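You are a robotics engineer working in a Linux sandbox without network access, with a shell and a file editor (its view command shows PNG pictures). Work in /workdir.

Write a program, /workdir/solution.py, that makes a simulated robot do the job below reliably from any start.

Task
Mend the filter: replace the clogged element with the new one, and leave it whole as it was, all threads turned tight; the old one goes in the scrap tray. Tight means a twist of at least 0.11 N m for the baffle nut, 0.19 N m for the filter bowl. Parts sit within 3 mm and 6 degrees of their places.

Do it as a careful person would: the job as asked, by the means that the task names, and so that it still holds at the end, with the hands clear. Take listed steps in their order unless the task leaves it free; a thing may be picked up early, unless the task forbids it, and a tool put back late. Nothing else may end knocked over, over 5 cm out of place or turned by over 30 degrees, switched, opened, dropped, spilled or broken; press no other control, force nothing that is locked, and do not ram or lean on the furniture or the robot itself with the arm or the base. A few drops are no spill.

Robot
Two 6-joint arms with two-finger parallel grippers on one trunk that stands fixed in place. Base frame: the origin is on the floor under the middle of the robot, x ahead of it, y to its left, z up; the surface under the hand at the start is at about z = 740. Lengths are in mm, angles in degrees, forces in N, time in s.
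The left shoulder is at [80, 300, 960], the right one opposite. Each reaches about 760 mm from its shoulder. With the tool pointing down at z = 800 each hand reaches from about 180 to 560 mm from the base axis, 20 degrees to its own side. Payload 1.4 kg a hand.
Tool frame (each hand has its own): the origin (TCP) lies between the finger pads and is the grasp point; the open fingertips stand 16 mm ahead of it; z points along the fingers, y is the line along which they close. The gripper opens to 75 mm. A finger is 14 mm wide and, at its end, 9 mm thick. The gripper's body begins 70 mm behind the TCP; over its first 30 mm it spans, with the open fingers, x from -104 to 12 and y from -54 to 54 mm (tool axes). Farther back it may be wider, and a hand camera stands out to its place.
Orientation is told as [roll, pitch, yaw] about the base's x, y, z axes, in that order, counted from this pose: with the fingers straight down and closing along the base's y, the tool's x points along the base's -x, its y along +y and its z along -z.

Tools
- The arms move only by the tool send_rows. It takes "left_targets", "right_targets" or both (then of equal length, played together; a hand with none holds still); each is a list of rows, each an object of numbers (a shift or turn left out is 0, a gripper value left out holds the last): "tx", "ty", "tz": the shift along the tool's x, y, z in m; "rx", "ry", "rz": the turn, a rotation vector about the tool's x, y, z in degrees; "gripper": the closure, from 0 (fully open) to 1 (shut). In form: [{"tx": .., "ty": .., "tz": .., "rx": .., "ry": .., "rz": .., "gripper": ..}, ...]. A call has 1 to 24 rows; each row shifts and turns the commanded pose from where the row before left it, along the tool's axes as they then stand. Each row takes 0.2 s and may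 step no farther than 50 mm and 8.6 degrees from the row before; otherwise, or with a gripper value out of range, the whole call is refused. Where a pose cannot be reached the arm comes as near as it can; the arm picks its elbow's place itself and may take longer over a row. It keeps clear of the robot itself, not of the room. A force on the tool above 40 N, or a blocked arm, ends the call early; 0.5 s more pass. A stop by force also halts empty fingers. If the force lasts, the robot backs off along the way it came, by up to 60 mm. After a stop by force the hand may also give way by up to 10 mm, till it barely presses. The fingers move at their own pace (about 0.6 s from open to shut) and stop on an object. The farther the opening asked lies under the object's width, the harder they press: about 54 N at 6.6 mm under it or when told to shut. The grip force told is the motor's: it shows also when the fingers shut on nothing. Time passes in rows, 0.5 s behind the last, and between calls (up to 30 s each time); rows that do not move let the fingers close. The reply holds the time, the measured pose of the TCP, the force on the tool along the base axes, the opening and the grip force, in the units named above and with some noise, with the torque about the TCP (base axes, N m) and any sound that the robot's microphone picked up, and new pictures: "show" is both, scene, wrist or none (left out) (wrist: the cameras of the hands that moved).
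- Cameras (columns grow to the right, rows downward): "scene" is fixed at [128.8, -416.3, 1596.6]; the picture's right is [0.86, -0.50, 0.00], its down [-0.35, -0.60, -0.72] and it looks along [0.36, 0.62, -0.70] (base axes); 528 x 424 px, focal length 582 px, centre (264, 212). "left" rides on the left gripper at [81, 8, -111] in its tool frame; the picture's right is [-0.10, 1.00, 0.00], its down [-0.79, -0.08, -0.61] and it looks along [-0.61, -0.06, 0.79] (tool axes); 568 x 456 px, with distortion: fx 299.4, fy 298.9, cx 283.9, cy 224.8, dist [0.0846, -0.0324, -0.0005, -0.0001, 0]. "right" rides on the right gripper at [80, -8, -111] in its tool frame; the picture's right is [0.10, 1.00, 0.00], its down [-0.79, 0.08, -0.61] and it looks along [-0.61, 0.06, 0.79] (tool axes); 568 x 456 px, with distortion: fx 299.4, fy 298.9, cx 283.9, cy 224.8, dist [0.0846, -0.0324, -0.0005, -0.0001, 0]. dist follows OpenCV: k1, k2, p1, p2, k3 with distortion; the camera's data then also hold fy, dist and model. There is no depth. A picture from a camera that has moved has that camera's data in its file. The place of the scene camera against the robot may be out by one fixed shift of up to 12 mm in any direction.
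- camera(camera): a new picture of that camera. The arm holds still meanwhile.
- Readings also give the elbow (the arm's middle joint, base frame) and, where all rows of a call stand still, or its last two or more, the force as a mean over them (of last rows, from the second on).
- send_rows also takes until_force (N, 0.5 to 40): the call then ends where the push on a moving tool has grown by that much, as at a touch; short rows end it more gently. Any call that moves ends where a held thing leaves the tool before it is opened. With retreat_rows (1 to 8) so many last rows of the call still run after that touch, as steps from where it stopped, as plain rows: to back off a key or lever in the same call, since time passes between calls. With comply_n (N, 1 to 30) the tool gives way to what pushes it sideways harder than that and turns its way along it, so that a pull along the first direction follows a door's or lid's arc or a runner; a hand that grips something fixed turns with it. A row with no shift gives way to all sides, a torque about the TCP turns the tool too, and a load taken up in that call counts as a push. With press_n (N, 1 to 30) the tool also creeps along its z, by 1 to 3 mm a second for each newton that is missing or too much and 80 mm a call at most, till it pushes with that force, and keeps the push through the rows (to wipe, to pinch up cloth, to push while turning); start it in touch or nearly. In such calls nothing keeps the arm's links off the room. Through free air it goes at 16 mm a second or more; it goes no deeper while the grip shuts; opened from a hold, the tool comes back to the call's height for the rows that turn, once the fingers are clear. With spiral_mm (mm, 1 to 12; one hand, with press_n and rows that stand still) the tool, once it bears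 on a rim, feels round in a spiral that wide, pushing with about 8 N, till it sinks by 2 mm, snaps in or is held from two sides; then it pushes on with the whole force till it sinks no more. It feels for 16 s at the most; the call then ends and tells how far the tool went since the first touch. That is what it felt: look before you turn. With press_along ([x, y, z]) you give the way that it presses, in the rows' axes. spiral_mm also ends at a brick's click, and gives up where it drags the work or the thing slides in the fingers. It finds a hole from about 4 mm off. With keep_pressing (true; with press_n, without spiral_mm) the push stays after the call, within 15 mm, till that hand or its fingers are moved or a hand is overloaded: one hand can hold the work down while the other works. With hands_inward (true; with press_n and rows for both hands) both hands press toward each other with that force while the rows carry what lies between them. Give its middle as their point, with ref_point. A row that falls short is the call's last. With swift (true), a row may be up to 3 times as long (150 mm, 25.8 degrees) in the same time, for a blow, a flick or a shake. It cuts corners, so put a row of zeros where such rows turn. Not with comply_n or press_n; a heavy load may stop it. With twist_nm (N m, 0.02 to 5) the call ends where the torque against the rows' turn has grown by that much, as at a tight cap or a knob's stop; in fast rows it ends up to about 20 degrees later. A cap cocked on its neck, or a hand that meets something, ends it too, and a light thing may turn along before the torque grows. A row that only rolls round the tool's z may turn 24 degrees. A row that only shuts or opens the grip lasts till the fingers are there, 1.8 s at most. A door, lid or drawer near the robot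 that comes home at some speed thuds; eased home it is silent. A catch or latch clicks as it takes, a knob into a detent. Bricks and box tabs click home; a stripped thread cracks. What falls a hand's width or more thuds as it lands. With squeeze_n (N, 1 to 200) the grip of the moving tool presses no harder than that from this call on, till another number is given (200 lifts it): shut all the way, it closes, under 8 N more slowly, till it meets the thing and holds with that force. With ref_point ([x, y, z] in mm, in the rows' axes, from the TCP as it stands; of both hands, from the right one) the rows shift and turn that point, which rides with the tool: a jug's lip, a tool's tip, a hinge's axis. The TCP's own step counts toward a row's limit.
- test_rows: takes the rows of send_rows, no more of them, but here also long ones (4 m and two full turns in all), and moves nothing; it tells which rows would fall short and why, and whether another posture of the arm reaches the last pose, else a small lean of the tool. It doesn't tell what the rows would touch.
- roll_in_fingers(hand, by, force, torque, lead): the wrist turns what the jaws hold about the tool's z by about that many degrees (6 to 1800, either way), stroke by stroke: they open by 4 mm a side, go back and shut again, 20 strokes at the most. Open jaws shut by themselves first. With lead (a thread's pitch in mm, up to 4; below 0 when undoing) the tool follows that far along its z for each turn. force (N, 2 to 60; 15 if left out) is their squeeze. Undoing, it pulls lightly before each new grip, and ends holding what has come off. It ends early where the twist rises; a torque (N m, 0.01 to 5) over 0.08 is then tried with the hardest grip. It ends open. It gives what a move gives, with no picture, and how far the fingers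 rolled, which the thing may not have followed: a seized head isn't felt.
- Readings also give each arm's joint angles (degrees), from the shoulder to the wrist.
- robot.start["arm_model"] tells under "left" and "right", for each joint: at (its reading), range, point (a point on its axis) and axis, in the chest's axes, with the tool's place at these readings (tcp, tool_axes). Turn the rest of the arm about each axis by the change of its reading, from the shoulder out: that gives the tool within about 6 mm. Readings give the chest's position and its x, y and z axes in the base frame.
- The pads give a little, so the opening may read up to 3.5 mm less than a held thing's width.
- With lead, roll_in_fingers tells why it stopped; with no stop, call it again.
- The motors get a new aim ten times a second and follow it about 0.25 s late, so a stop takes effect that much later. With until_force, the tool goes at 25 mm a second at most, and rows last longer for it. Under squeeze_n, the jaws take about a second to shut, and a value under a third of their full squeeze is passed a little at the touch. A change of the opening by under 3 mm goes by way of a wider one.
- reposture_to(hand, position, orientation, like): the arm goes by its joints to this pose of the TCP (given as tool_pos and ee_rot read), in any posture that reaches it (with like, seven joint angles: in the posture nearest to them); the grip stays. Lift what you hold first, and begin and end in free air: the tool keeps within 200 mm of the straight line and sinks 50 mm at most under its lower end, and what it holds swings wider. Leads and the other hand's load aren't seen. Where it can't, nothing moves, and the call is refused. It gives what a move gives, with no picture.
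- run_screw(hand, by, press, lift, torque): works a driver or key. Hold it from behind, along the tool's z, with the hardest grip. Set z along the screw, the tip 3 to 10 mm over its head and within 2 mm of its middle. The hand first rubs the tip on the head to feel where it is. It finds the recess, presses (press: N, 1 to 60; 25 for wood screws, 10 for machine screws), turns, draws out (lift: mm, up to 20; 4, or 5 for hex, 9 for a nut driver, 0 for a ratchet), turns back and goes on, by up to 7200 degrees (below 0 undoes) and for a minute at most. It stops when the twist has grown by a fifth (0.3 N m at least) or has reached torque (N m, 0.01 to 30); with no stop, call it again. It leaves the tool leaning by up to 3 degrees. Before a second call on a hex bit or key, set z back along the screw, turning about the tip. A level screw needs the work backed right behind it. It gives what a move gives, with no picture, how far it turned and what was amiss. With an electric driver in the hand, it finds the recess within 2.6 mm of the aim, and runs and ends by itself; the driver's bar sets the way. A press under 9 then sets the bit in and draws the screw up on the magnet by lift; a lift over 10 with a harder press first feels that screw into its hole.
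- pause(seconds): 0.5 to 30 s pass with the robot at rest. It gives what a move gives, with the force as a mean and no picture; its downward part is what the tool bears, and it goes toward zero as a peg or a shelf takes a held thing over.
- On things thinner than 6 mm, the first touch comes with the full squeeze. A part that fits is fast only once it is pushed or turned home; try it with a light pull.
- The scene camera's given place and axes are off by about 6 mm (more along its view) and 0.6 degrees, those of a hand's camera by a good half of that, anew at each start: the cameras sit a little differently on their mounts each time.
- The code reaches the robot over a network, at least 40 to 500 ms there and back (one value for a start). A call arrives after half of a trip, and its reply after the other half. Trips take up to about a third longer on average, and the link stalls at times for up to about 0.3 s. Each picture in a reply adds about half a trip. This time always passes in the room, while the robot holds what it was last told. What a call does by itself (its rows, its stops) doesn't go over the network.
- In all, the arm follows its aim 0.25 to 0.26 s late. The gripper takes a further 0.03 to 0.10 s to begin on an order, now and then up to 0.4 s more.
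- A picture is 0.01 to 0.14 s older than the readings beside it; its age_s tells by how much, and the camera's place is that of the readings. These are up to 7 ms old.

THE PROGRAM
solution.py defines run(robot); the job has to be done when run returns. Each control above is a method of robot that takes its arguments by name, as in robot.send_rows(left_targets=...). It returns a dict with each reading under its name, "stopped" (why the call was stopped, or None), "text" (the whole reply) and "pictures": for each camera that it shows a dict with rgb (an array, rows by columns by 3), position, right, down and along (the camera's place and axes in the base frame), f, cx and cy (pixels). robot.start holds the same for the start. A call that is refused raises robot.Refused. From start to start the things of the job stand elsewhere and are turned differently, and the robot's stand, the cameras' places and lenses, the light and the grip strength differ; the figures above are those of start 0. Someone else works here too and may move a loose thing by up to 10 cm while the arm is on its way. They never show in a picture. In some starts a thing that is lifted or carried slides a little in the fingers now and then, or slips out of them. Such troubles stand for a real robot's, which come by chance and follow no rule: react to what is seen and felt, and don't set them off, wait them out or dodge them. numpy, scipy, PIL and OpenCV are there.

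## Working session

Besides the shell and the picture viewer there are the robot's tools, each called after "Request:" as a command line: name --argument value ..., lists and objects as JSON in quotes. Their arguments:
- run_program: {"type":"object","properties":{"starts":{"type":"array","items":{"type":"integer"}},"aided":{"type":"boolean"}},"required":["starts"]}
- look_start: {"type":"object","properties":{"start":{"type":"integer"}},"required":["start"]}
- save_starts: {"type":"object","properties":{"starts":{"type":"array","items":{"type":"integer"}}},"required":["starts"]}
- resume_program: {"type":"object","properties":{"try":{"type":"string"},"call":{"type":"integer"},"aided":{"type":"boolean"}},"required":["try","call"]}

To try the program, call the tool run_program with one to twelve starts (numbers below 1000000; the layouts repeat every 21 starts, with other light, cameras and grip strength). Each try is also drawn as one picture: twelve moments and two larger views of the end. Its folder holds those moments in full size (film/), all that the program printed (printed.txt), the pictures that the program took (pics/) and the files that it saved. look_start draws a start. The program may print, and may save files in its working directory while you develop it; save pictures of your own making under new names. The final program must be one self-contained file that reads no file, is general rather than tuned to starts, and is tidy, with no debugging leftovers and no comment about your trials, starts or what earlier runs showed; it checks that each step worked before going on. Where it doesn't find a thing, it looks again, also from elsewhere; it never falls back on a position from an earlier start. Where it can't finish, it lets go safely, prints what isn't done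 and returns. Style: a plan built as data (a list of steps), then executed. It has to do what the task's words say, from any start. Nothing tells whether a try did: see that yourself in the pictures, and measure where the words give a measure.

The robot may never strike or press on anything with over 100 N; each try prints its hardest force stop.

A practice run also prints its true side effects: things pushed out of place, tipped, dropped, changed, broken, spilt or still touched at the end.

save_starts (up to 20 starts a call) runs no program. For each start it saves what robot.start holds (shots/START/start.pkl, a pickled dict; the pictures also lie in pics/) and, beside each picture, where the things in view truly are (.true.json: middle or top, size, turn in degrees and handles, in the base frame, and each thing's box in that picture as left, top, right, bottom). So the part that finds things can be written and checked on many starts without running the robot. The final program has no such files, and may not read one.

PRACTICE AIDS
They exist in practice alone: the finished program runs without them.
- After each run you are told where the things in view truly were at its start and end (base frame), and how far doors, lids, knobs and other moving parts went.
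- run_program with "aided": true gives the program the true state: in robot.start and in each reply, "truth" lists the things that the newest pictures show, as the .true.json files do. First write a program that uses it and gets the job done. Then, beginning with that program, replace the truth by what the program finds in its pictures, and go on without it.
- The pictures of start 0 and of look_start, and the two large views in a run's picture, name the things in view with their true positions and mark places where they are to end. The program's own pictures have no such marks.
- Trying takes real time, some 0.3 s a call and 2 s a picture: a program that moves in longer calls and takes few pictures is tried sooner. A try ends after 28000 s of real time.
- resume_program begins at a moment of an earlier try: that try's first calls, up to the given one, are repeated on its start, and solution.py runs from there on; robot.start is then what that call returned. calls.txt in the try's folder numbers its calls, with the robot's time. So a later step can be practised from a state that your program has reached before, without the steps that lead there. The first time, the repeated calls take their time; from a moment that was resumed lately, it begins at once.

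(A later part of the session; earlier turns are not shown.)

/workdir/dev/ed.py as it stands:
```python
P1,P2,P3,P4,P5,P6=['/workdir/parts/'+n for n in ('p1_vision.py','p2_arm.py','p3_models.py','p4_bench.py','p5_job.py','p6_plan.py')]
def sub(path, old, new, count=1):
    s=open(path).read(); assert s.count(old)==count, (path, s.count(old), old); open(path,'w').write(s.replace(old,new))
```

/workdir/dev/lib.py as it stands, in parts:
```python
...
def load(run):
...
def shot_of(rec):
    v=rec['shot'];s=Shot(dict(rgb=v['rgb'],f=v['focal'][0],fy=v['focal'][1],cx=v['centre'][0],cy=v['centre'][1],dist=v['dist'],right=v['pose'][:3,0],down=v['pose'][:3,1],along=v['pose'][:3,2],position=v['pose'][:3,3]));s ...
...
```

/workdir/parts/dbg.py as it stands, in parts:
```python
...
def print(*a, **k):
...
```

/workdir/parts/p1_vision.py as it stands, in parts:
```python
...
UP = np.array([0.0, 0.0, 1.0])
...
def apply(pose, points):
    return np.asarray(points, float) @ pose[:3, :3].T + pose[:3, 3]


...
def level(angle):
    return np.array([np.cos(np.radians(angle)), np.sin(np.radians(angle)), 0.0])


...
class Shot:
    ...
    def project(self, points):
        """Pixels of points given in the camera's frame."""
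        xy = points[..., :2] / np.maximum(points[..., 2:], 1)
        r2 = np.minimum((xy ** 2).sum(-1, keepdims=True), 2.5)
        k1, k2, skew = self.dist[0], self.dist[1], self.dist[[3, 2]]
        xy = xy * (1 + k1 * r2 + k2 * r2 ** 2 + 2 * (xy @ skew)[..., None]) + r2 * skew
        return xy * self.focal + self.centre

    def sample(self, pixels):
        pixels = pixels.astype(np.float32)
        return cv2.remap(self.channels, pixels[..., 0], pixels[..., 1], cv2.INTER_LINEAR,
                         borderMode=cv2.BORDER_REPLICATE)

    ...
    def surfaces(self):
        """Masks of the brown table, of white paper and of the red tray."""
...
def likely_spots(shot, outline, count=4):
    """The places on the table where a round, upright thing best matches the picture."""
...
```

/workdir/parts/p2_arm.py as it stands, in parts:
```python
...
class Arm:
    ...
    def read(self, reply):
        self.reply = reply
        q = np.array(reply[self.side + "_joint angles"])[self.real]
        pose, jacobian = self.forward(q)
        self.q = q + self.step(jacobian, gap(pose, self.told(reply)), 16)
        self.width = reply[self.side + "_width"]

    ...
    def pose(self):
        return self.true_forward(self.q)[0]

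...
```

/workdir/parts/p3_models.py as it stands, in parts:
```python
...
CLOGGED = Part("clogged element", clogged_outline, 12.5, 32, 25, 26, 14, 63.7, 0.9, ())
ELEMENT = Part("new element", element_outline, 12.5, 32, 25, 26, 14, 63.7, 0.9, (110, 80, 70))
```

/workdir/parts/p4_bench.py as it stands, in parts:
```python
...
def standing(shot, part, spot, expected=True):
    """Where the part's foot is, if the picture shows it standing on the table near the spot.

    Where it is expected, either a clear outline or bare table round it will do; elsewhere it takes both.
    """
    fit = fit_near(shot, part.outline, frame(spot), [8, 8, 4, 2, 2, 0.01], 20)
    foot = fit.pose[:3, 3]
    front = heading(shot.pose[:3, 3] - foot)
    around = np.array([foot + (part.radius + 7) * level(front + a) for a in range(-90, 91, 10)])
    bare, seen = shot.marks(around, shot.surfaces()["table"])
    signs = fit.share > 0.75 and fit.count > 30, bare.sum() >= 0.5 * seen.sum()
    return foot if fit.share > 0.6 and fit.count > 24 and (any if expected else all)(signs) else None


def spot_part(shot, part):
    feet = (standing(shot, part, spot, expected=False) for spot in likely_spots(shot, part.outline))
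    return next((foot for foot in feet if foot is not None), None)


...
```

```bash
cd /workdir && cat parts/p5_job.py
```

```text
# ------------------------------------------------------------------ the job

SWING = 65.0  # half of a turning stroke
TRAVEL = 180.0  # height over the table at which the tool clears everything but the leaflet
LOOK = 120.0  # height from which the hand looks at a place before it goes down
SURVEY = [(450, 100), (450, -70), (450, 270), (450, -240), (330, 0), (560, 150), (560, -150), (330, 180), (330, -180)]


def hover(pose, lift):
    """The pose drawn back along the fingers till it is higher by lift; the camera still sees its place."""
    return shifted(pose, lift * pose[:3, 2] / pose[2, 2])


def orbit(pose, centre, by, rise=0.0):
    """Poses that turn the tool about the upright through centre."""
    count = int(abs(by) / 7.3) + 1
    return [frame(centre + share * rise * UP, turn(share * by * UP)) @ frame(-centre) @ pose
            for share in np.arange(1, count + 1) / count]


def holding_at(grip, foot, yaw):
    """The tool's pose at which the held part stands upright with its foot there."""
    rotation = tool_at(foot, yaw, np.degrees(np.arctan2(-grip[0, 2], -grip[2, 2])))[:3, :3]
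    return frame(foot - rotation @ grip[:3, 3], rotation)


class Job:
    """The actions of the plan. Each one skips what is done already, so that a step can be tried again."""

    def __init__(self, robot):
        self.robot = robot
        self.arms = [Arm(robot, side) for side in ("left", "right")]
        self.worker = self.active = self.lost = None
        self.bench = Bench()

    @property
    def axis(self):
        return self.bench.filter[:3, 3]

    def holder(self, part):
        return next((arm for arm in self.arms if arm.load is part), None)

    # ---- moving about

    def rest(self, arm):
        self.travel(arm, tool_at([290, np.sign(arm.pivots[0, 1]) * 320, TABLE + 240], 0, 15))
        self.active = None

    def make_room(self, arm):
        """Gives the bench to one arm at a time."""
        if self.active not in (None, arm):
            self.rest(self.active)
        self.active = arm

    def travel(self, arm, goal, **options):
        """Goes up, across and down to the goal."""
        self.make_room(arm)
        high = [hover(pose, max(TABLE + TRAVEL - pose[2, 3], 0)) for pose in (arm.pose, goal)]
        arm.move(*high, goal, speed=30, **options)

    # ---- looking

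    def locate(self, arm, reach=14):
        """Takes a picture and corrects the arm's readings by where it shows the filter."""
        shot, place = arm.look(), self.bench.filter
        cover = [apply(inv(place), solid) for solid in arm.load_solids()]
        outline = capped_outline if BOWL in self.bench.fitted else lambda eye: filter_outline(eye, cover)
        for wide in (reach, 44):
            if arm.locate(shot, outline, place, wide):
                return shot
        raise Trouble("the filter isn't where it was")

    def peer(self, point):
        """A picture of the table round the point from high above, or None where no arm gets there."""
        for arm in sorted(self.arms, key=lambda arm: apart(arm.pivots[0], point) - 120 * (arm is self.active)):
            yaw = arm.radial(point)
            pose = tool_at(np.r_[point[:2], TABLE + 250] - 100 * level(yaw), yaw, 15)
            if arm.reaches([pose]):
                self.travel(arm, pose)
                shot = arm.look()
                if arm.mount_share < 0.9 and arm.width > 70:
                    arm.find_fingers(shot)
                if self.bench.filter is not None:
                    arm.locate(shot, whole_outline if BOWL in self.bench.fitted else filter_outline,
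                               self.bench.filter, 36)
                    self.bench.add(shot)
                    self.bench.update(shot)
                return shot
        return None

    def hunt(self, name, spot_it, hint=None):
        """Looks round the bench, nearest to the hint first, till spot_it finds the thing in a picture."""
        points = [np.array([x, y, TABLE]) for x, y in SURVEY]
        if hint is not None:
            points = [hint] + sorted(points, key=lambda point: apart(point, hint))
        for point in points:
            shot = self.peer(point)
            found = None if shot is None else spot_it(shot)
            if found is not None:
                return found
        raise Trouble(f"the {name} can't be found")

    def on_filter(self, shot, part, height):
        """The part's pose in the filter's frame, if the picture shows it there near that height."""
        front = turn(heading(self.axis - shot.pose[:3, 3]) * UP)
        fit = fit_near(shot, part.outline, frame(self.axis + height * UP, front), [1.5, 1.5, 4, 1.5, 1.5, 0.01])
        return frame(-self.axis) @ fit.pose if fit.share > 0.6 else None

    def check_grip(self, arm, shot, firm=False):
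        """Finds how the part lies in the fingers; firm expects it where it was, unless the picture says no."""
        searches = [([0.5, 0.3, 0.5, 0.3, 0.5, 0.01], 0)] * firm + [([4, 1, 4, 1, 4, 0.01], 20)]
        for spread, reach in searches:
            fit = fit_near(shot, arm.load.outline, arm.pose @ arm.grip, spread, reach)
            if fit.share > 0.6:
                arm.grip = inv(arm.pose) @ fit.pose
                return

    # ---- the survey

    def get_ready(self):
        for arm in self.arms:
            arm.sync()
            arm.move(shifted(arm.pose, [-30, 0, 70]))
            self.rest(arm)
            arm.find_fingers(arm.look())

    def find_filter(self):
        if self.bench.filter is None:
            self.bench.filter = self.hunt("filter", spot_filter)

    def map_bench(self):
        """Maps the table round the filter, and finds the tray and the new element."""
        bench = self.bench
        for offset in ((-40, 150, 0), (-70, 0, 0), (-40, -150, 0)):
            shot = self.peer(apply(bench.filter, offset))
            if shot is not None:
                tray, element = bench.spot_tray(shot), spot_part(shot, ELEMENT)
                bench.tray = bench.tray if tray is None else tray
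                if element is not None:
                    bench.spots[ELEMENT] = element
        if bench.tray is None:
            bench.tray = self.hunt("scrap tray", bench.spot_tray)
        if ELEMENT not in bench.spots:
            bench.spots[ELEMENT] = self.hunt(ELEMENT.name, lambda shot: spot_part(shot, ELEMENT))

    def choose_worker(self):
        """Of the arms that can turn the threads, the one nearer to the tray does the work."""
        able = [arm for arm in self.arms if self.can_fit(arm, BOWL, TILT) and self.can_fit(arm, NUT, TILT)]
        if not able:
            raise Trouble("no arm reaches round the filter")
        self.worker = min(able, key=lambda arm: apart(arm.pivots[0], self.bench.tray[:3, 3]))

    def can_fit(self, arm, part, tilt):
        """Whether the arm can bring the part down onto the filter, and swing it round if it has a thread."""
        radial = arm.radial(self.axis)
        down = [part.grasp(self.axis + z * UP, radial, tilt) for z in (130, part.seat)]
        return arm.reaches(down) and (not part.thread or all(
            arm.reaches(orbit(down[-1], self.axis, by)) for by in (-SWING, SWING)))

    # ---- taking and setting down

    def grasp_on_filter(self, arm, part, height, swing=0.0):
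        return part.grasp(self.axis + height * UP, arm.radial(self.axis) + swing)

    def close_on(self, arm, part, foot):
        arm.jaws(0, part.squeeze)
        if abs(arm.width - part.width) > 5:
            raise Trouble(f"the fingers missed the {part.name}")
        self.take_up(arm, part, foot)

    def take_up(self, arm, part, foot):
        arm.load, arm.grip = part, inv(arm.pose) @ frame(foot, turn(heading(-arm.pose[:3, 0]) * UP))

    def let_go(self, arm, width):
        arm.load = None
        arm.jaws(width)

    def best_pose(self, part, options):
        """Of (cost, arm, pose), the arm and pose that leave the most room round the hand and can be reached."""
        heights = self.bench.heights(part)
        rated = []
        for cost, arm, pose in options:
            poses = [hover(pose, lift) for lift in (LOOK, 45, 0)]
            room = self.bench.clearance(heights, poses, part.opening)
            if room > 2:
                rated.append((cost - min(room, 25), arm, poses))
        for merit, arm, poses in sorted(rated, key=lambda option: option[0]):
            path = [hover(poses[-1], TRAVEL - part.hold)] + poses + [shifted(poses[-1], 60 * UP)]
            if arm.reaches(path):
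                self.make_room(arm)
                if arm.keeps_clear(path + [shifted(pose, [-8, 0, 0]) for pose in path]):
                    note_text(f"best_pose {arm.side} merit {merit:.1f} at {poses[-1][:3, 3]} yaw {heading(-poses[-1][:3, 0]):.0f} tilt {np.degrees(np.arccos(-poses[-1][2, 2])):.0f}")
                    return arm, poses[-1]
        return None

    def fetch(self, part):
        """Picks the part up from the table, with an arm that can bring it to the filter."""
        bench = self.bench
        if self.holder(part) or part in bench.fitted + bench.scrapped:
            return
        spot = bench.spots[part] = self.hunt(part.name, lambda shot: spot_part(shot, part), bench.spots.get(part))
        options = [(0.05 * abs(swing) + 0.7 * abs(tilt - TILT) + 6 * (tilt > TILT) + 6 * (arm is not self.worker), arm,
                    part.grasp(spot, arm.radial(spot) + swing, tilt))
                   for arm in self.arms for tilt in (TILT, 20, 38)
                   if self.can_fit(arm, part, tilt) and (not part.thread or self.can_fit(arm, part, TILT))
                   for swing in range(-75, 76, 15)]
        choice = self.best_pose(part, options)
        if choice is None:
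            raise Trouble(f"no hand can get at the {part.name}")
        arm, grasp = choice
        self.travel(arm, hover(grasp, LOOK), jaws=part.opening)
        arm.sync()
        for lift in (part.height - part.hold + 30, 0, None):
            foot = standing(arm.look(), part, spot)
            if foot is None:
                raise Trouble(f"the {part.name} has been moved")
            grasp, spot = shifted(grasp, foot - spot), foot
            if lift is None:
                arm.trim(np.zeros(3), grasp[:3, 3] + UP, within=1.2, tries=3)
            else:
                arm.move(shifted(hover(grasp, lift), 4 * UP), speed=12 if lift else 7)
        self.close_on(arm, part, spot)
        del bench.spots[part]
        arm.move(shifted(arm.pose, 25 * UP), speed=10)
        self.check_grip(arm, arm.look())

    def set_down(self, arm, spot, yaw, surface):
        """Stands the held part on the spot, if that is still free, and draws back."""
        part = arm.load
        self.travel(arm, hover(holding_at(arm.grip, spot, yaw), LOOK))
        for lift in (60, 8):
            shot = arm.look()
            self.check_grip(arm, shot)
            shot.hidden |= shot.cover([apply(inv(shot.pose), solid) for solid in arm.load_solids()])
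            if lift > 50 and not shows_only(shot, surface, disc(spot, part.radius + 8)):
                return False
            arm.move(hover(holding_at(arm.grip, spot, yaw), lift), speed=15)
        arm.move(holding_at(arm.grip, spot - 4 * UP, yaw), speed=4)
        self.let_go(arm, part.opening)
        arm.move(hover(arm.pose, 80), speed=15)
        return True

    def set_aside(self, part):
        bench, arm = self.bench, self.holder(part)
        if arm is None:
            return
        for spot in bench.free_spots(part, arm.pivots[0]):
            choice = self.best_pose(part, [(0.05 * abs(swing), arm, holding_at(arm.grip, spot, arm.radial(spot) + swing))
                                           for swing in range(-45, 46, 15)])
            if choice and self.set_down(arm, spot, heading(-choice[1][:3, 0]), "table"):
                foot = standing(arm.look(), part, spot)
                bench.spots[part] = spot if foot is None else foot
                if foot is None:
                    raise Trouble(f"the {part.name} doesn't stand where it was put")
                return
        raise Trouble(f"there is no room for the {part.name}")

    def scrap(self, part):
        """Stands the part in the tray and sees that it is there."""
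        bench, arm = self.bench, self.holder(part)
        if part in bench.scrapped:
            return
        for _ in range(3):
            spots = [apply(bench.tray, (x, y, 4)) for x in (0, -25, 25) for y in (0, -12, 12)]
            spots = [spot for spot in spots if arm.reaches(
                [hover(holding_at(arm.grip, spot, arm.radial(spot)), lift) for lift in (150, 60, 0)])]
            if spots and self.set_down(arm, spots[0], arm.radial(spots[0]), "tray"):
                if shows_only(arm.look(), "tray", disc(spots[0] + 10 * UP, 25)):
                    raise Trouble(f"the {part.name} isn't in the tray")
                bench.scrapped.append(part)
                return
            bench.tray = self.hunt("scrap tray", bench.spot_tray, bench.tray[:3, 3])
        raise Trouble("the tray is out of reach")

    # ---- work on the filter

    def reach_for(self, part):
        """Brings the open fingers round a part on the filter, and tells at what height it sits."""
        arm = self.worker
        height = part.seat
        self.travel(arm, hover(self.grasp_on_filter(arm, part, height), 75), jaws=part.opening)
        arm.sync()
        for lift in (30, 0):
            pose = self.on_filter(self.locate(arm, 30), part, height)
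            if part.thread and pose is not None:
                height = np.clip(pose[2, 3], part.seat, part.thread.entry)
            arm.move(hover(self.grasp_on_filter(arm, part, height), lift), speed=12)
        self.locate(arm)
        return height

    def regrip(self, part, height, swing):
        """Opens the fingers and swings them round the part; returns the pose for the next grip."""
        arm = self.worker
        grasp = self.grasp_on_filter(arm, part, height, swing)
        arm.load = None
        arm.move(grasp, jaws=part.opening if arm.width < part.opening - 5 else None)
        return grasp

    def recentre(self, grasp):
        """Between strokes: corrects the readings if enough of the filter shows, and centres the open fingers."""
        self.worker.sync()
        with suppress(Trouble):
            self.locate(self.worker)
        self.worker.trim(np.zeros(3), grasp[:3, 3], within=1.2, tries=2)

    def is_free(self, arm):
        """Pulls lightly at the gripped part; one that is off its thread comes along."""
        before = arm.pose
        for lift in (8, 16):
            arm.follow([shifted(before, (lift - 4) * UP), shifted(before, lift * UP)])
            note_text(f"rise {arm.pose[2, 3] - before[2, 3]:.1f}")
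            if arm.pose[2, 3] - before[2, 3] > 3.5 + lift / 4:
                return True
        arm.follow([before], wait=1)
        return False

    def unscrew(self, part, height):
        arm, thread = self.worker, part.thread
        rise = thread.pitch * 2 * SWING / 360
        for stroke in range(int(1.6 * (thread.entry - part.seat) / rise)):
            grasp = self.regrip(part, height, -SWING)
            if stroke % 4 == 0:
                self.recentre(grasp)
            arm.follow(orbit(grasp, self.axis, 2 * SWING, rise), wait=1, jaws=0, squeeze=part.squeeze)
            if abs(arm.width - part.width) > 5:
                raise Trouble(f"the fingers missed the {part.name}")
            height = min(height + rise, thread.entry)
            if height > thread.entry - 1.5:
                self.take_up(arm, part, self.axis + height * UP)
                if self.is_free(arm):
                    return
        raise Trouble(f"the {part.name} doesn't come off")

    def take_off(self, part):
        """Frees a part from the filter and lifts it clear."""
        bench, arm = self.bench, self.worker
        if part not in bench.fitted:
            return
        if arm.load is not part:
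            height = self.reach_for(part)
            if part.thread:
                self.unscrew(part, height)
            else:
                arm.trim(np.zeros(3), self.grasp_on_filter(arm, part, height)[:3, 3], within=1.0)
                self.close_on(arm, part, self.axis + height * UP)
        self.lift_off(arm)
        self.check_grip(arm, self.locate(arm))

    def lift_off(self, arm):
        """Draws a part that is free up the filter's axis, swinging the hand back once it is off its thread."""
        clear = max((arm.pose @ arm.grip)[2, 3] - TABLE, arm.load.seat + 16)
        arm.move(holding_at(arm.grip, self.axis + clear * UP, heading(-arm.pose[:3, 0])),
                 holding_at(arm.grip, self.axis + 128 * UP, arm.radial(self.axis)), speed=8)
        self.bench.mark(arm.load, fitted=False)

    def foot_of(self, arm):
        """Looks at the held part and the filter; tells where the part's foot is from the filter's origin."""
        self.check_grip(arm, self.locate(arm), firm=True)
        note_text(f"foot {(arm.pose @ arm.grip)[:3, 3] - self.axis}")
        note_truth(self.robot)
        return (arm.pose @ arm.grip)[:3, 3] - self.axis

    def feel_in(self, arm, yaw):
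        """Sinks the held part, and slides it across the axis under a light push till it has dropped in.

        The picture tells least along the line of sight, so the slides keep near that line.
        """
        part = arm.load
        rest = part.thread.entry if part.thread else part.seat
        arm.sink(self.foot_of(arm)[2] - rest + 1.5)
        for overshoot in (3, 4, 5, 6, None):
            foot = self.foot_of(arm)
            off = foot * [1, 1, 0]
            if norm(off) < 2.5 and foot[2] < rest + part.slack + 0.7 * (overshoot is None):
                return True
            if norm(off) > 5 or overshoot is None:
                return False
            way = off + 0.7 * np.sign(off @ level(yaw)) * level(yaw)
            middle = self.axis + max(rest, foot[2] - 2) * UP
            arm.follow([holding_at(arm.grip, middle - way / norm(way) * beyond, yaw)
                        for beyond in np.linspace(0, overshoot, 4)], push=1.0)

    def put_on(self, part):
        """Lowers the held part onto the filter till it rests there, centred, or its thread has taken."""
        arm = self.holder(part)
        if part.thread:
            self.worker = arm
        radial = arm.radial(self.axis)
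        yaw = radial + (10 if part.thread else np.clip(wrapped(heading(self.bench.filter[:3, 0]) - radial), -25, 25))
        self.travel(arm, hover(holding_at(arm.grip, self.axis + 70 * UP, yaw), 80))
        arm.sync()
        self.check_grip(arm, self.locate(arm, 30))
        arm.move(holding_at(arm.grip, self.axis + 128 * UP, yaw), speed=12, wait=0)
        for stages in [part.stages] + [part.stages[-1:]] * 3:
            for height in stages:
                arm.move(holding_at(arm.grip, self.axis + (height + 2) * UP, yaw), speed=5)
                for _ in range(3):
                    foot = self.foot_of(arm)
                    if norm(foot[:2]) < (1.4 if height == stages[-1] else 2.5):
                        break
                    arm.trim(arm.grip[:3, 3], self.axis + min(foot[2], height + 2) * UP, tries=1)
            if self.feel_in(arm, yaw) and (not part.thread or self.start_thread(arm, yaw)):
                self.bench.mark(part, fitted=True)
                return
            above = self.axis + (stages[-1] + 6) * UP
            arm.move(*[holding_at(arm.grip, above, to) for to in (heading(-arm.pose[:3, 0]), yaw)], speed=5)
        raise Trouble(f"the {part.name} doesn't go into its place")

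    def start_thread(self, arm, yaw):
        """Turns the seated part under a light push; tells whether its thread has taken."""
        start = holding_at(arm.grip, self.axis + arm.load.thread.entry * UP, yaw)
        arm.follow(orbit(start, self.axis, arm.radial(self.axis) - SWING - yaw), push=2.0)
        return not self.is_free(arm)

    def leave_seated(self, part):
        """Lets go of a part on the filter and sees that it sits in its place."""
        arm = self.active
        self.let_go(arm, part.opening)
        if part.thread:
            self.regrip(part, part.seat + 1, 0)
        arm.move(hover(arm.pose, 14), speed=8)
        pose = self.on_filter(self.locate(arm), part, part.seat)
        note_text(f"seated {None if pose is None else pose[:3, 3]}")
        note_truth(self.robot)
        if pose is None or norm(pose[:2, 3]) > 2.5 or abs(pose[2, 3] - part.seat) > 2:
            raise Trouble(f"the {part.name} doesn't sit in its place")

    def run_down(self, part):
        """Turns the part down, with a grip so light that it slips before the thread could strip."""
        arm, thread = self.worker, part.thread
        drop = thread.pitch * 2 * SWING / 360
        height = thread.entry - drop / 2
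        for stroke in range(int((height - part.seat) / drop - 0.6)):
            grasp = self.regrip(part, height, SWING)
            if stroke % 4 == 0:
                self.recentre(grasp)
            arm.follow(orbit(grasp, self.axis, -2 * SWING, -drop), jaws=0, squeeze=10)
            height -= drop
            if arm.twist > 0.15:
                return

    def tighten(self, part):
        """Turns on in short steps till the thread resists with the full torque."""
        arm = self.worker
        for _ in range(6):
            grasp = self.regrip(part, part.seat + 0.5, SWING)
            self.recentre(grasp)
            arm.jaws(0, part.squeeze)
            left = 2 * SWING
            while left > 0:
                step = 18 if arm.twist < 0.1 else 8 if arm.twist < 0.2 else 4
                poses = orbit(grasp, self.axis, -step)
                arm.follow(poses, wait=3)
                grasp, left = poses[-1], left - step
                if arm.twist > part.thread.torque:
                    return
        raise Trouble(f"the {part.name} doesn't get tight")

    # ---- after a trouble

    def recover(self):
        """Frees the hand at work, keeping hold of what is loose and letting go of what is fast."""
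        arm = self.active
        if arm is None:
            return
        arm.read(self.robot.pause(seconds=1))
        arm.sync()
        part = arm.load
        if part and arm.width < part.width - 7:
            self.lost, arm.load = part, None
        elif part and apart(arm.pose[:3, 3], self.axis) < 25 and (arm.pose @ arm.grip)[2, 3] < TABLE + 122:
            if self.is_free(arm):
                self.lift_off(arm)
            else:
                self.bench.mark(part, fitted=True)
                arm.load = None
        if arm.load is None:
            arm.jaws(min(max(arm.width + 25, 55), 75))
            if apart(arm.pose[:3, 3], self.axis) < 25:
                arm.move(tool_at(arm.pose[:3, 3], arm.radial(self.axis), TILT))

    def trace(self):
        """Finds where a part went that slipped out of the fingers."""
        part, bench, arm = self.lost, self.bench, self.worker
        if part is None:
            return
        self.travel(arm, hover(self.grasp_on_filter(arm, part, part.seat), 75), jaws=75)
        bench.mark(part, fitted=self.on_filter(self.locate(arm, 30), part, part.seat + 3) is not None)
        if part not in bench.fitted:
            bench.spots[part] = self.hunt(part.name, lambda shot: spot_part(shot, part), self.axis)
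        self.lost = None

    def finish(self):
        """Stands down what a hand still holds, and takes the hand away."""
        if self.active and self.active.load:
            self.set_aside(self.active.load)
        if self.active:
            self.rest(self.active)
```

```bash
cd /workdir && cat parts/dbg.py && cat dev/whole.py dev/mk.sh dev/res.sh dev/ed.py dev/lg.sh dev/tr.py && cat dev/tone.py
```

```text
import pickle, os
np.set_printoptions(precision=2, suppress=True, linewidth=220)
LOG = []
SHOTS = []
QUIET = [False]
_print = print


def print(*a, **k):
    if __name__ == "<run_path>":
        with open("debug.txt", "a") as f:
            _print(*a, file=f)
        if not str(a[0]).startswith(("Trouble", "Not done", "The ", "FAILED")):
            return
    _print(*a, **k)


def note(arm, reply):
    h = arm.side
    r = {k: v for k, v in reply.items() if k not in ("pictures", "arm_model")}
    LOG.append(dict(side=h, q=arm.q.copy(), aim=arm.aim_q.copy(), pose=arm.pose, reply=r, error=arm.error.copy()))
    extra = [x for x in reply["text"].split("\n") if not x.startswith(("left_", "right_", "time", "chest", "left joints", "right joints"))]
    if not QUIET[0] or extra or reply["stopped"]:
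        print(f"  {arm.robot.count} t={reply['time']:.1f} {h[0]} p={arm.pose[:3, 3]} lead={arm.aim_q - arm.q} F={reply[h + '_force']} T={reply[h + '_ft_torque']} w={arm.width} g={reply[h + '_grasp_force']}", reply["stopped"] or "", extra or "")


def note_shot(arm, shot):
    shot.index = len(SHOTS)
    with open("shots.bin", "ab") as f:
        pickle.dump((cv2.imencode(".png", shot.rgb)[1], cv2.imencode(".png", shot.hidden)[1]), f)
    SHOTS.append(dict(side=arm.side, shot=dict(vars(shot), channels=None, rgb=None, hidden=None), q=arm.q.copy(), width=arm.width, mount=arm.mount, told=arm.forward(arm.q)[0], pose=arm.pose, time=arm.reply["time"], truth=getattr(arm.robot, "last_truth", None), fits=[]))


def note_fit(name, fit):
    if fit.share > .5 or name != "near": print(f"  fit#{getattr(fit.shot, 'index', -1)} {name} x={fit.x} share={fit.share:.2f} n={fit.count} merit={fit.merit:.2f}")
    if hasattr(fit.shot, "index"):
        SHOTS[fit.shot.index]["fits"].append((name, fit.view(fit.x), getattr(fit, "debug", None), fit.share))


class Spy:
    def __init__(self, robot):
        self.robot, self.start, self.Refused = robot, robot.start, robot.Refused
        self.last_truth = robot.start.get("truth")
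        self.count = 0

    def __getattr__(self, name):
        def call(**kw):
            r = getattr(self.robot, name)(**kw)
            self.count += 1
            if "truth" in r:
                self.last_truth = r["truth"]
            return r
        return call


def truth(robot, name):
    for t in robot.last_truth or []:
        if t["name"] == name and "centre" in t:
            return t


def show_truth(robot, *names):
    for n in names:
        t = truth(robot, n)
        if t:
            print("  TRUTH", n, t["centre"], "yaw", t["yaw"], "tilt", t["tilt"], t["foot_top_z"])


def dump(**more):
    pickle.dump(dict(log=LOG, shots=SHOTS, **more), open("log.pkl", "wb"))


def checkpoint(name, robot, state):
    class P(pickle.Pickler):
        def persistent_id(self, o):
            if o is robot: return ("robot", "")
            if isinstance(o, Part): return ("global", next(k for k in ("BOWL", "NUT", "CLOGGED", "ELEMENT") if globals()[k] is o))
            if isinstance(o, type) and o.__name__ in CLASSES: return ("global", o.__name__)
    with open(f"cp_{name}.pkl", "wb") as f:
        P(f).dump((robot.count, state))
    print(f"CHECKPOINT {name} call {robot.count}")


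def resume(path, robot):
    import glob
    class U(pickle.Unpickler):
        def persistent_load(self, k):
            return robot if k[0] == "robot" else globals()[k[1]]
    count, state = U(open(glob.glob("/workdir/runs/" + path)[0], "rb")).load()
    if robot is not None:
        robot.count = count
    return state


CLASSES = ("Arm", "Job", "Bench")


def restore(path, robot):
    import glob
    robot.count, state = pickle.load(open(glob.glob("/workdir/runs/" + path)[0], "rb"))
    def build(o):
        if isinstance(o, dict) and "__class__" in o:
            new = object.__new__(globals()[o["__class__"]])
            vars(new).update({k: build(v) for k, v in o.items() if k != "__class__"}, robot=robot)
            return new
        return {k: build(v) for k, v in o.items()} if isinstance(o, dict) else [build(v) for v in o] if isinstance(o, list) else o
    return build(state)


def note_text(text):
    print("   ", text)


def note_truth(robot):
    print("  TRUTH", *[f"{t['name']} {t['centre']} y{t['yaw']} t{t['tilt']} {t['foot_top_z']} |" for t in robot.last_truth or [] if "centre" in t and t["name"] in ("baffle nut", "filter bowl", "element", "clogged element") and t["centre"][2] > 795])


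def note_action(job, step, action):
    import time
    name = f"{PLAN.index(step) if step in PLAN else 99}_{action.__name__}"
    print("=====", step.name, name, "t =", max(a.reply["time"] for a in job.arms), "wall", time.strftime("%H:%M:%S"), "cpu %.0f" % time.process_time(), "MB", __import__("resource").getrusage(0).ru_maxrss // 1024)
    checkpoint(name + (f"_{job.robot.count}" if os.path.exists(f"cp_{name}.pkl") else ""), job.robot, job)


real_run = run


def run(robot):
    try:
        real_run(Spy(robot))
    finally:
        dump()
cd /workdir; cat parts/p[1-6]*.py parts/dbg.py "$@" > solution.py; python3 -m py_compile solution.py
# res.sh rundir checkpoint : make a program that resumes at a checkpoint
cd /workdir; cat > dev/e12.py <<EE


def run(robot):
    robot = Spy(robot)
    try:
        job = resume("$1/cp_$2.pkl", robot)
        first, name = "$2".split("_", 1)
        first = int(first)
        step = PLAN[first]
        k = next(i for i, a in enumerate(step.actions) if name.startswith(a.__name__))
        try:
            for action in step.actions[k:]:
                note_action(job, step, action)
                action(job, *step.parts)
        except Trouble as t:
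            print("Trouble", t)
            job.recover(); job.trace()
            first -= 1
        for step in PLAN[first + 1:${3:-99}]:
            if not carry_out(job, step):
                print("FAILED", step.name)
                break
    finally:
        dump()
EE
sh dev/mk.sh $4 dev/e12.py; grep "CHECKPOINT $2 " runs/$1/debug.txt
P1,P2,P3,P4,P5,P6=['/workdir/parts/'+n for n in ('p1_vision.py','p2_arm.py','p3_models.py','p4_bench.py','p5_job.py','p6_plan.py')]
def sub(path, old, new, count=1):
    s=open(path).read(); assert s.count(old)==count, (path, s.count(old), old); open(path,'w').write(s.replace(old,new))
# lg.sh run pattern before after [nth]
f=/workdir/runs/$1/debug.txt
n=$(grep -n -E "$2" $f | sed -n "${5:-1}p" | cut -d: -f1)
sed -n "$((n-$3)),$((n+$4))p" $f | grep -v CHECKPOINT | sed 's/  */ /g' | cut -c1-${W:-170}
# tr.py : sheet of the last picture before each listed trouble:  run:nth[:back] ...
import sys,re;sys.path.insert(0,'/workdir/dev')
from lib import *
ims=[];k=float(sys.argv[2]);box=eval(sys.argv[3])
for a in sys.argv[4:]:
    run,n,*back=a.split(':');d=load(run)
    if n[0]=='#': idx=int(n[1:])
    else:
        L=open(f'/workdir/runs/{run}/debug.txt').read().split('\n')
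        j=[i for i,l in enumerate(L) if l.startswith('Trouble')][int(n)]
        t=float(next(re.search(r't=([\d.]+)',l).group(1) for l in L[j::-1] if re.search(r' t=([\d.]+)',l)))
        idx=max(i for i,r in enumerate(d['shots']) if r['time']<=t+.01)-int(back[0] if back else 0)
    r=d['shots'][idx]
    ims.append(draw(r['shot']['rgb'],[e for f in r['fits'] for e in dots(f[2])],k,box,f"{run[4:]} #{idx} t={r['time']} "+' '.join('%.2f'%f[3] for f in r['fits'][:3])))
sheet(ims,int(sys.argv[1]))
import sys;sys.path.insert(0,'/workdir/dev')
from lib import *
import builtins
def tone(shot,part,pose):
    eye=apply(inv(pose),shot.pose[:3,3])
    pts=np.array([part.radius*level(heading(eye)+a)+z*part.height*UP for a in (-40,-20,0,20,40) for z in (.3,.5,.7)])
    c=shot.sample(shot.project(apply(inv(shot.pose)@pose,pts))[None])[0]
    t=np.median(shot.channels[shot.surfaces()['table']],0)
    m=np.median(c,0)
    return m[0]/t[0], m[1]/m[0]-t[1]/t[0], m[2]/m[0]-t[2]/t[0]
note_fit=lambda *a:None
import lib;lib.note_fit=note_fit
for s in (0,4,5,7,9,10,11):
    d=load(f'026_start{s}');out={ELEMENT:[],CLOGGED:[],NUT:[]}
    for i,r in enumerate(d['shots'][:70]):
        T={t['name']:t for t in r['truth'] or [] if 'centre' in t}
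        sh=None
        for f in r['fits']:
            if f[0]!='near' or f[3]<.75: continue
            sh=sh or shot_of(r)
            sh.pose=r['pose']@r['mount']
            p=sh.pose@f[1]
            for part,n in ((ELEMENT,'element'),(CLOGGED,'clogged element'),(NUT,'baffle nut')):
                if n in T and norm(np.array(T[n]['centre'])-p[:3,3]-part.height/2*UP)<28 and T[n]['centre'][2]<790: out[part].append(tone(sh,part,p))
    print(s,*[f"{p.name[:5]} n={len(v)} {np.min(v,0)} {np.max(v,0)}" for p,v in out.items() if v],sep='\n   ')
```

```bash
cd /workdir && python3 - <<'E'
exec(open('dev/ed.py').read())
sub(P4,'[8, 8, 4, 2, 2, 0.01], 20)','[8, 8, 4, 2, 2, 0.01], 30)')
sub(P4,'''def spot_part(shot, part):
    feet = (standing(shot, part, spot, expected=False) for spot in likely_spots(shot, part.outline))
    return next((foot for foot in feet if foot is not None), None)
''','''def looks_dirty(shot, middle):
    """Whether an element is redder than the table, as only the clogged one is."""
    wall = middle + np.array([4 * level(a) + z * UP for a in range(0, 360, 90) for z in (-8, -4, 0)])
    light, red, _ = np.median(shot.sample(shot.project(apply(inv(shot.pose), wall))[None])[0], 0)
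    table = np.median(shot.channels[shot.surfaces()["table"]], 0)
    return red / light > table[1] / table[0] + 0.04


def spot_part(shot, part):
    for spot in likely_spots(shot, part.outline):
        foot = standing(shot, part, spot, expected=False)
        if foot is not None and (part.thread or looks_dirty(shot, foot + 12 * UP) == (part is CLOGGED)):
            return foot
    return None
''')
E
sh dev/mk.sh dev/whole.py; cat dev/lib.py; cat > dev/tone2.py <<'E'
import sys;sys.path.insert(0,'/workdir/dev')
from lib import *
import lib;lib.note_fit=lambda *a:None
for s in (0,4,5,7,9,10,11,13):
    d=load(f'026_start{s}');out={ELEMENT:[],CLOGGED:[]}
    for i,r in enumerate(d['shots'][:70]):
        T={t['name']:t for t in r['truth'] or [] if 'centre' in t}
        sh=None
        for f in r['fits']:
            if f[0]!='near' or f[3]<.75: continue
            sh=sh or shot_of(r)
            sh.pose=r['pose']@r['mount']
            p=sh.pose@f[1]
            for part,n in ((ELEMENT,'element'),(CLOGGED,'clogged element')):
                if n in T and norm(np.array(T[n]['centre'])-p[:3,3]-part.height/2*UP)<28 and T[n]['centre'][2]<790: out[part].append(int(looks_dirty(sh,p[:3,3]+12*UP)))
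    print(s,*[f"{p.name[:5]} {v}" for p,v in out.items() if v])
E
python3 dev/tone2.py
```

```text
import pickle,sys,glob
for f in sorted(glob.glob('/workdir/parts/p*.py'))+['/workdir/parts/dbg.py']: exec(compile(open(f).read(),f,'exec'))
class Fake:
    def __init__(s,start): s.start=start
def start_of(n): return pickle.load(open(f'/workdir/shots/{n}/start.pkl','rb'))
def load(run):
    p=glob.glob(f'/workdir/runs/{run}/log.pkl') or glob.glob(f'/workdir/runs/{run}*/log.pkl')
    d=pickle.load(open(p[0],'rb'))
    b=p[0].replace('log.pkl','shots.bin')
    if os.path.exists(b):
        f=open(b,'rb')
        for r in d['shots']:
            a,h=pickle.load(f);r['shot']['rgb']=cv2.imdecode(a,-1);r['shot']['hidden']=cv2.imdecode(h,-1)
    return d
def shot_of(rec):
    v=rec['shot'];s=Shot(dict(rgb=v['rgb'],f=v['focal'][0],fy=v['focal'][1],cx=v['centre'][0],cy=v['centre'][1],dist=v['dist'],right=v['pose'][:3,0],down=v['pose'][:3,1],along=v['pose'][:3,2],position=v['pose'][:3,3]));s.hidden=v['hidden'];return s
def draw(rgb,Es,k=3,box=None,txt=''):
    im=cv2.resize((255*(rgb/255)**.7).astype(np.uint8),None,fx=k,fy=k,interpolation=cv2.INTER_CUBIC)
    for uv,col in Es:
        for p in uv:
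            if np.abs(p).max()<2000: cv2.circle(im,tuple(np.round(((p+.5)*k-.5)*8).astype(int)),7,col,-1,cv2.LINE_AA,3)
    im=im if box is None else im[int(box[1]*k):int(box[3]*k),int(box[0]*k):int(box[2]*k)].copy()
    cv2.putText(im,txt,(3,14),0,.5,(255,255,0),1);return im
def sheet(ims,n,name='/workdir/dev/z.png'):
    ims=list(ims)+[np.zeros_like(ims[0])]*(-len(ims)%n)
    cv2.imwrite(name,np.vstack([np.hstack(ims[i:i+n]) for i in range(0,len(ims),n)])[...,::-1])
def dots(debug):
    if debug is None: return []
    a,b,g=debug;return [(a[g],(0,255,0)),(a[~g],(255,0,0))]
0 new e [0, 0, 0, 0, 0, 0, 0, 0, 0, 0, 0, 0]
4 new e [0, 0, 0, 0, 0, 0, 0, 0, 0, 0, 0]
5 new e [0, 0, 0, 0, 0, 0, 0, 0, 0]
7 new e [0, 0, 0, 0, 0, 0, 0, 0, 0, 0, 0]
9 new e [0, 0, 0, 0, 0, 0, 0, 0, 0, 0, 0]
10 new e [0, 0, 0, 0, 0, 0, 0, 0, 0, 0] clogg [1, 1]
11 new e [0, 0, 0, 0, 0, 0, 0, 0, 0, 0, 0, 0, 0] clogg [1, 1, 1, 1, 1, 1, 1]
13 new e [0, 0, 0, 0]
```

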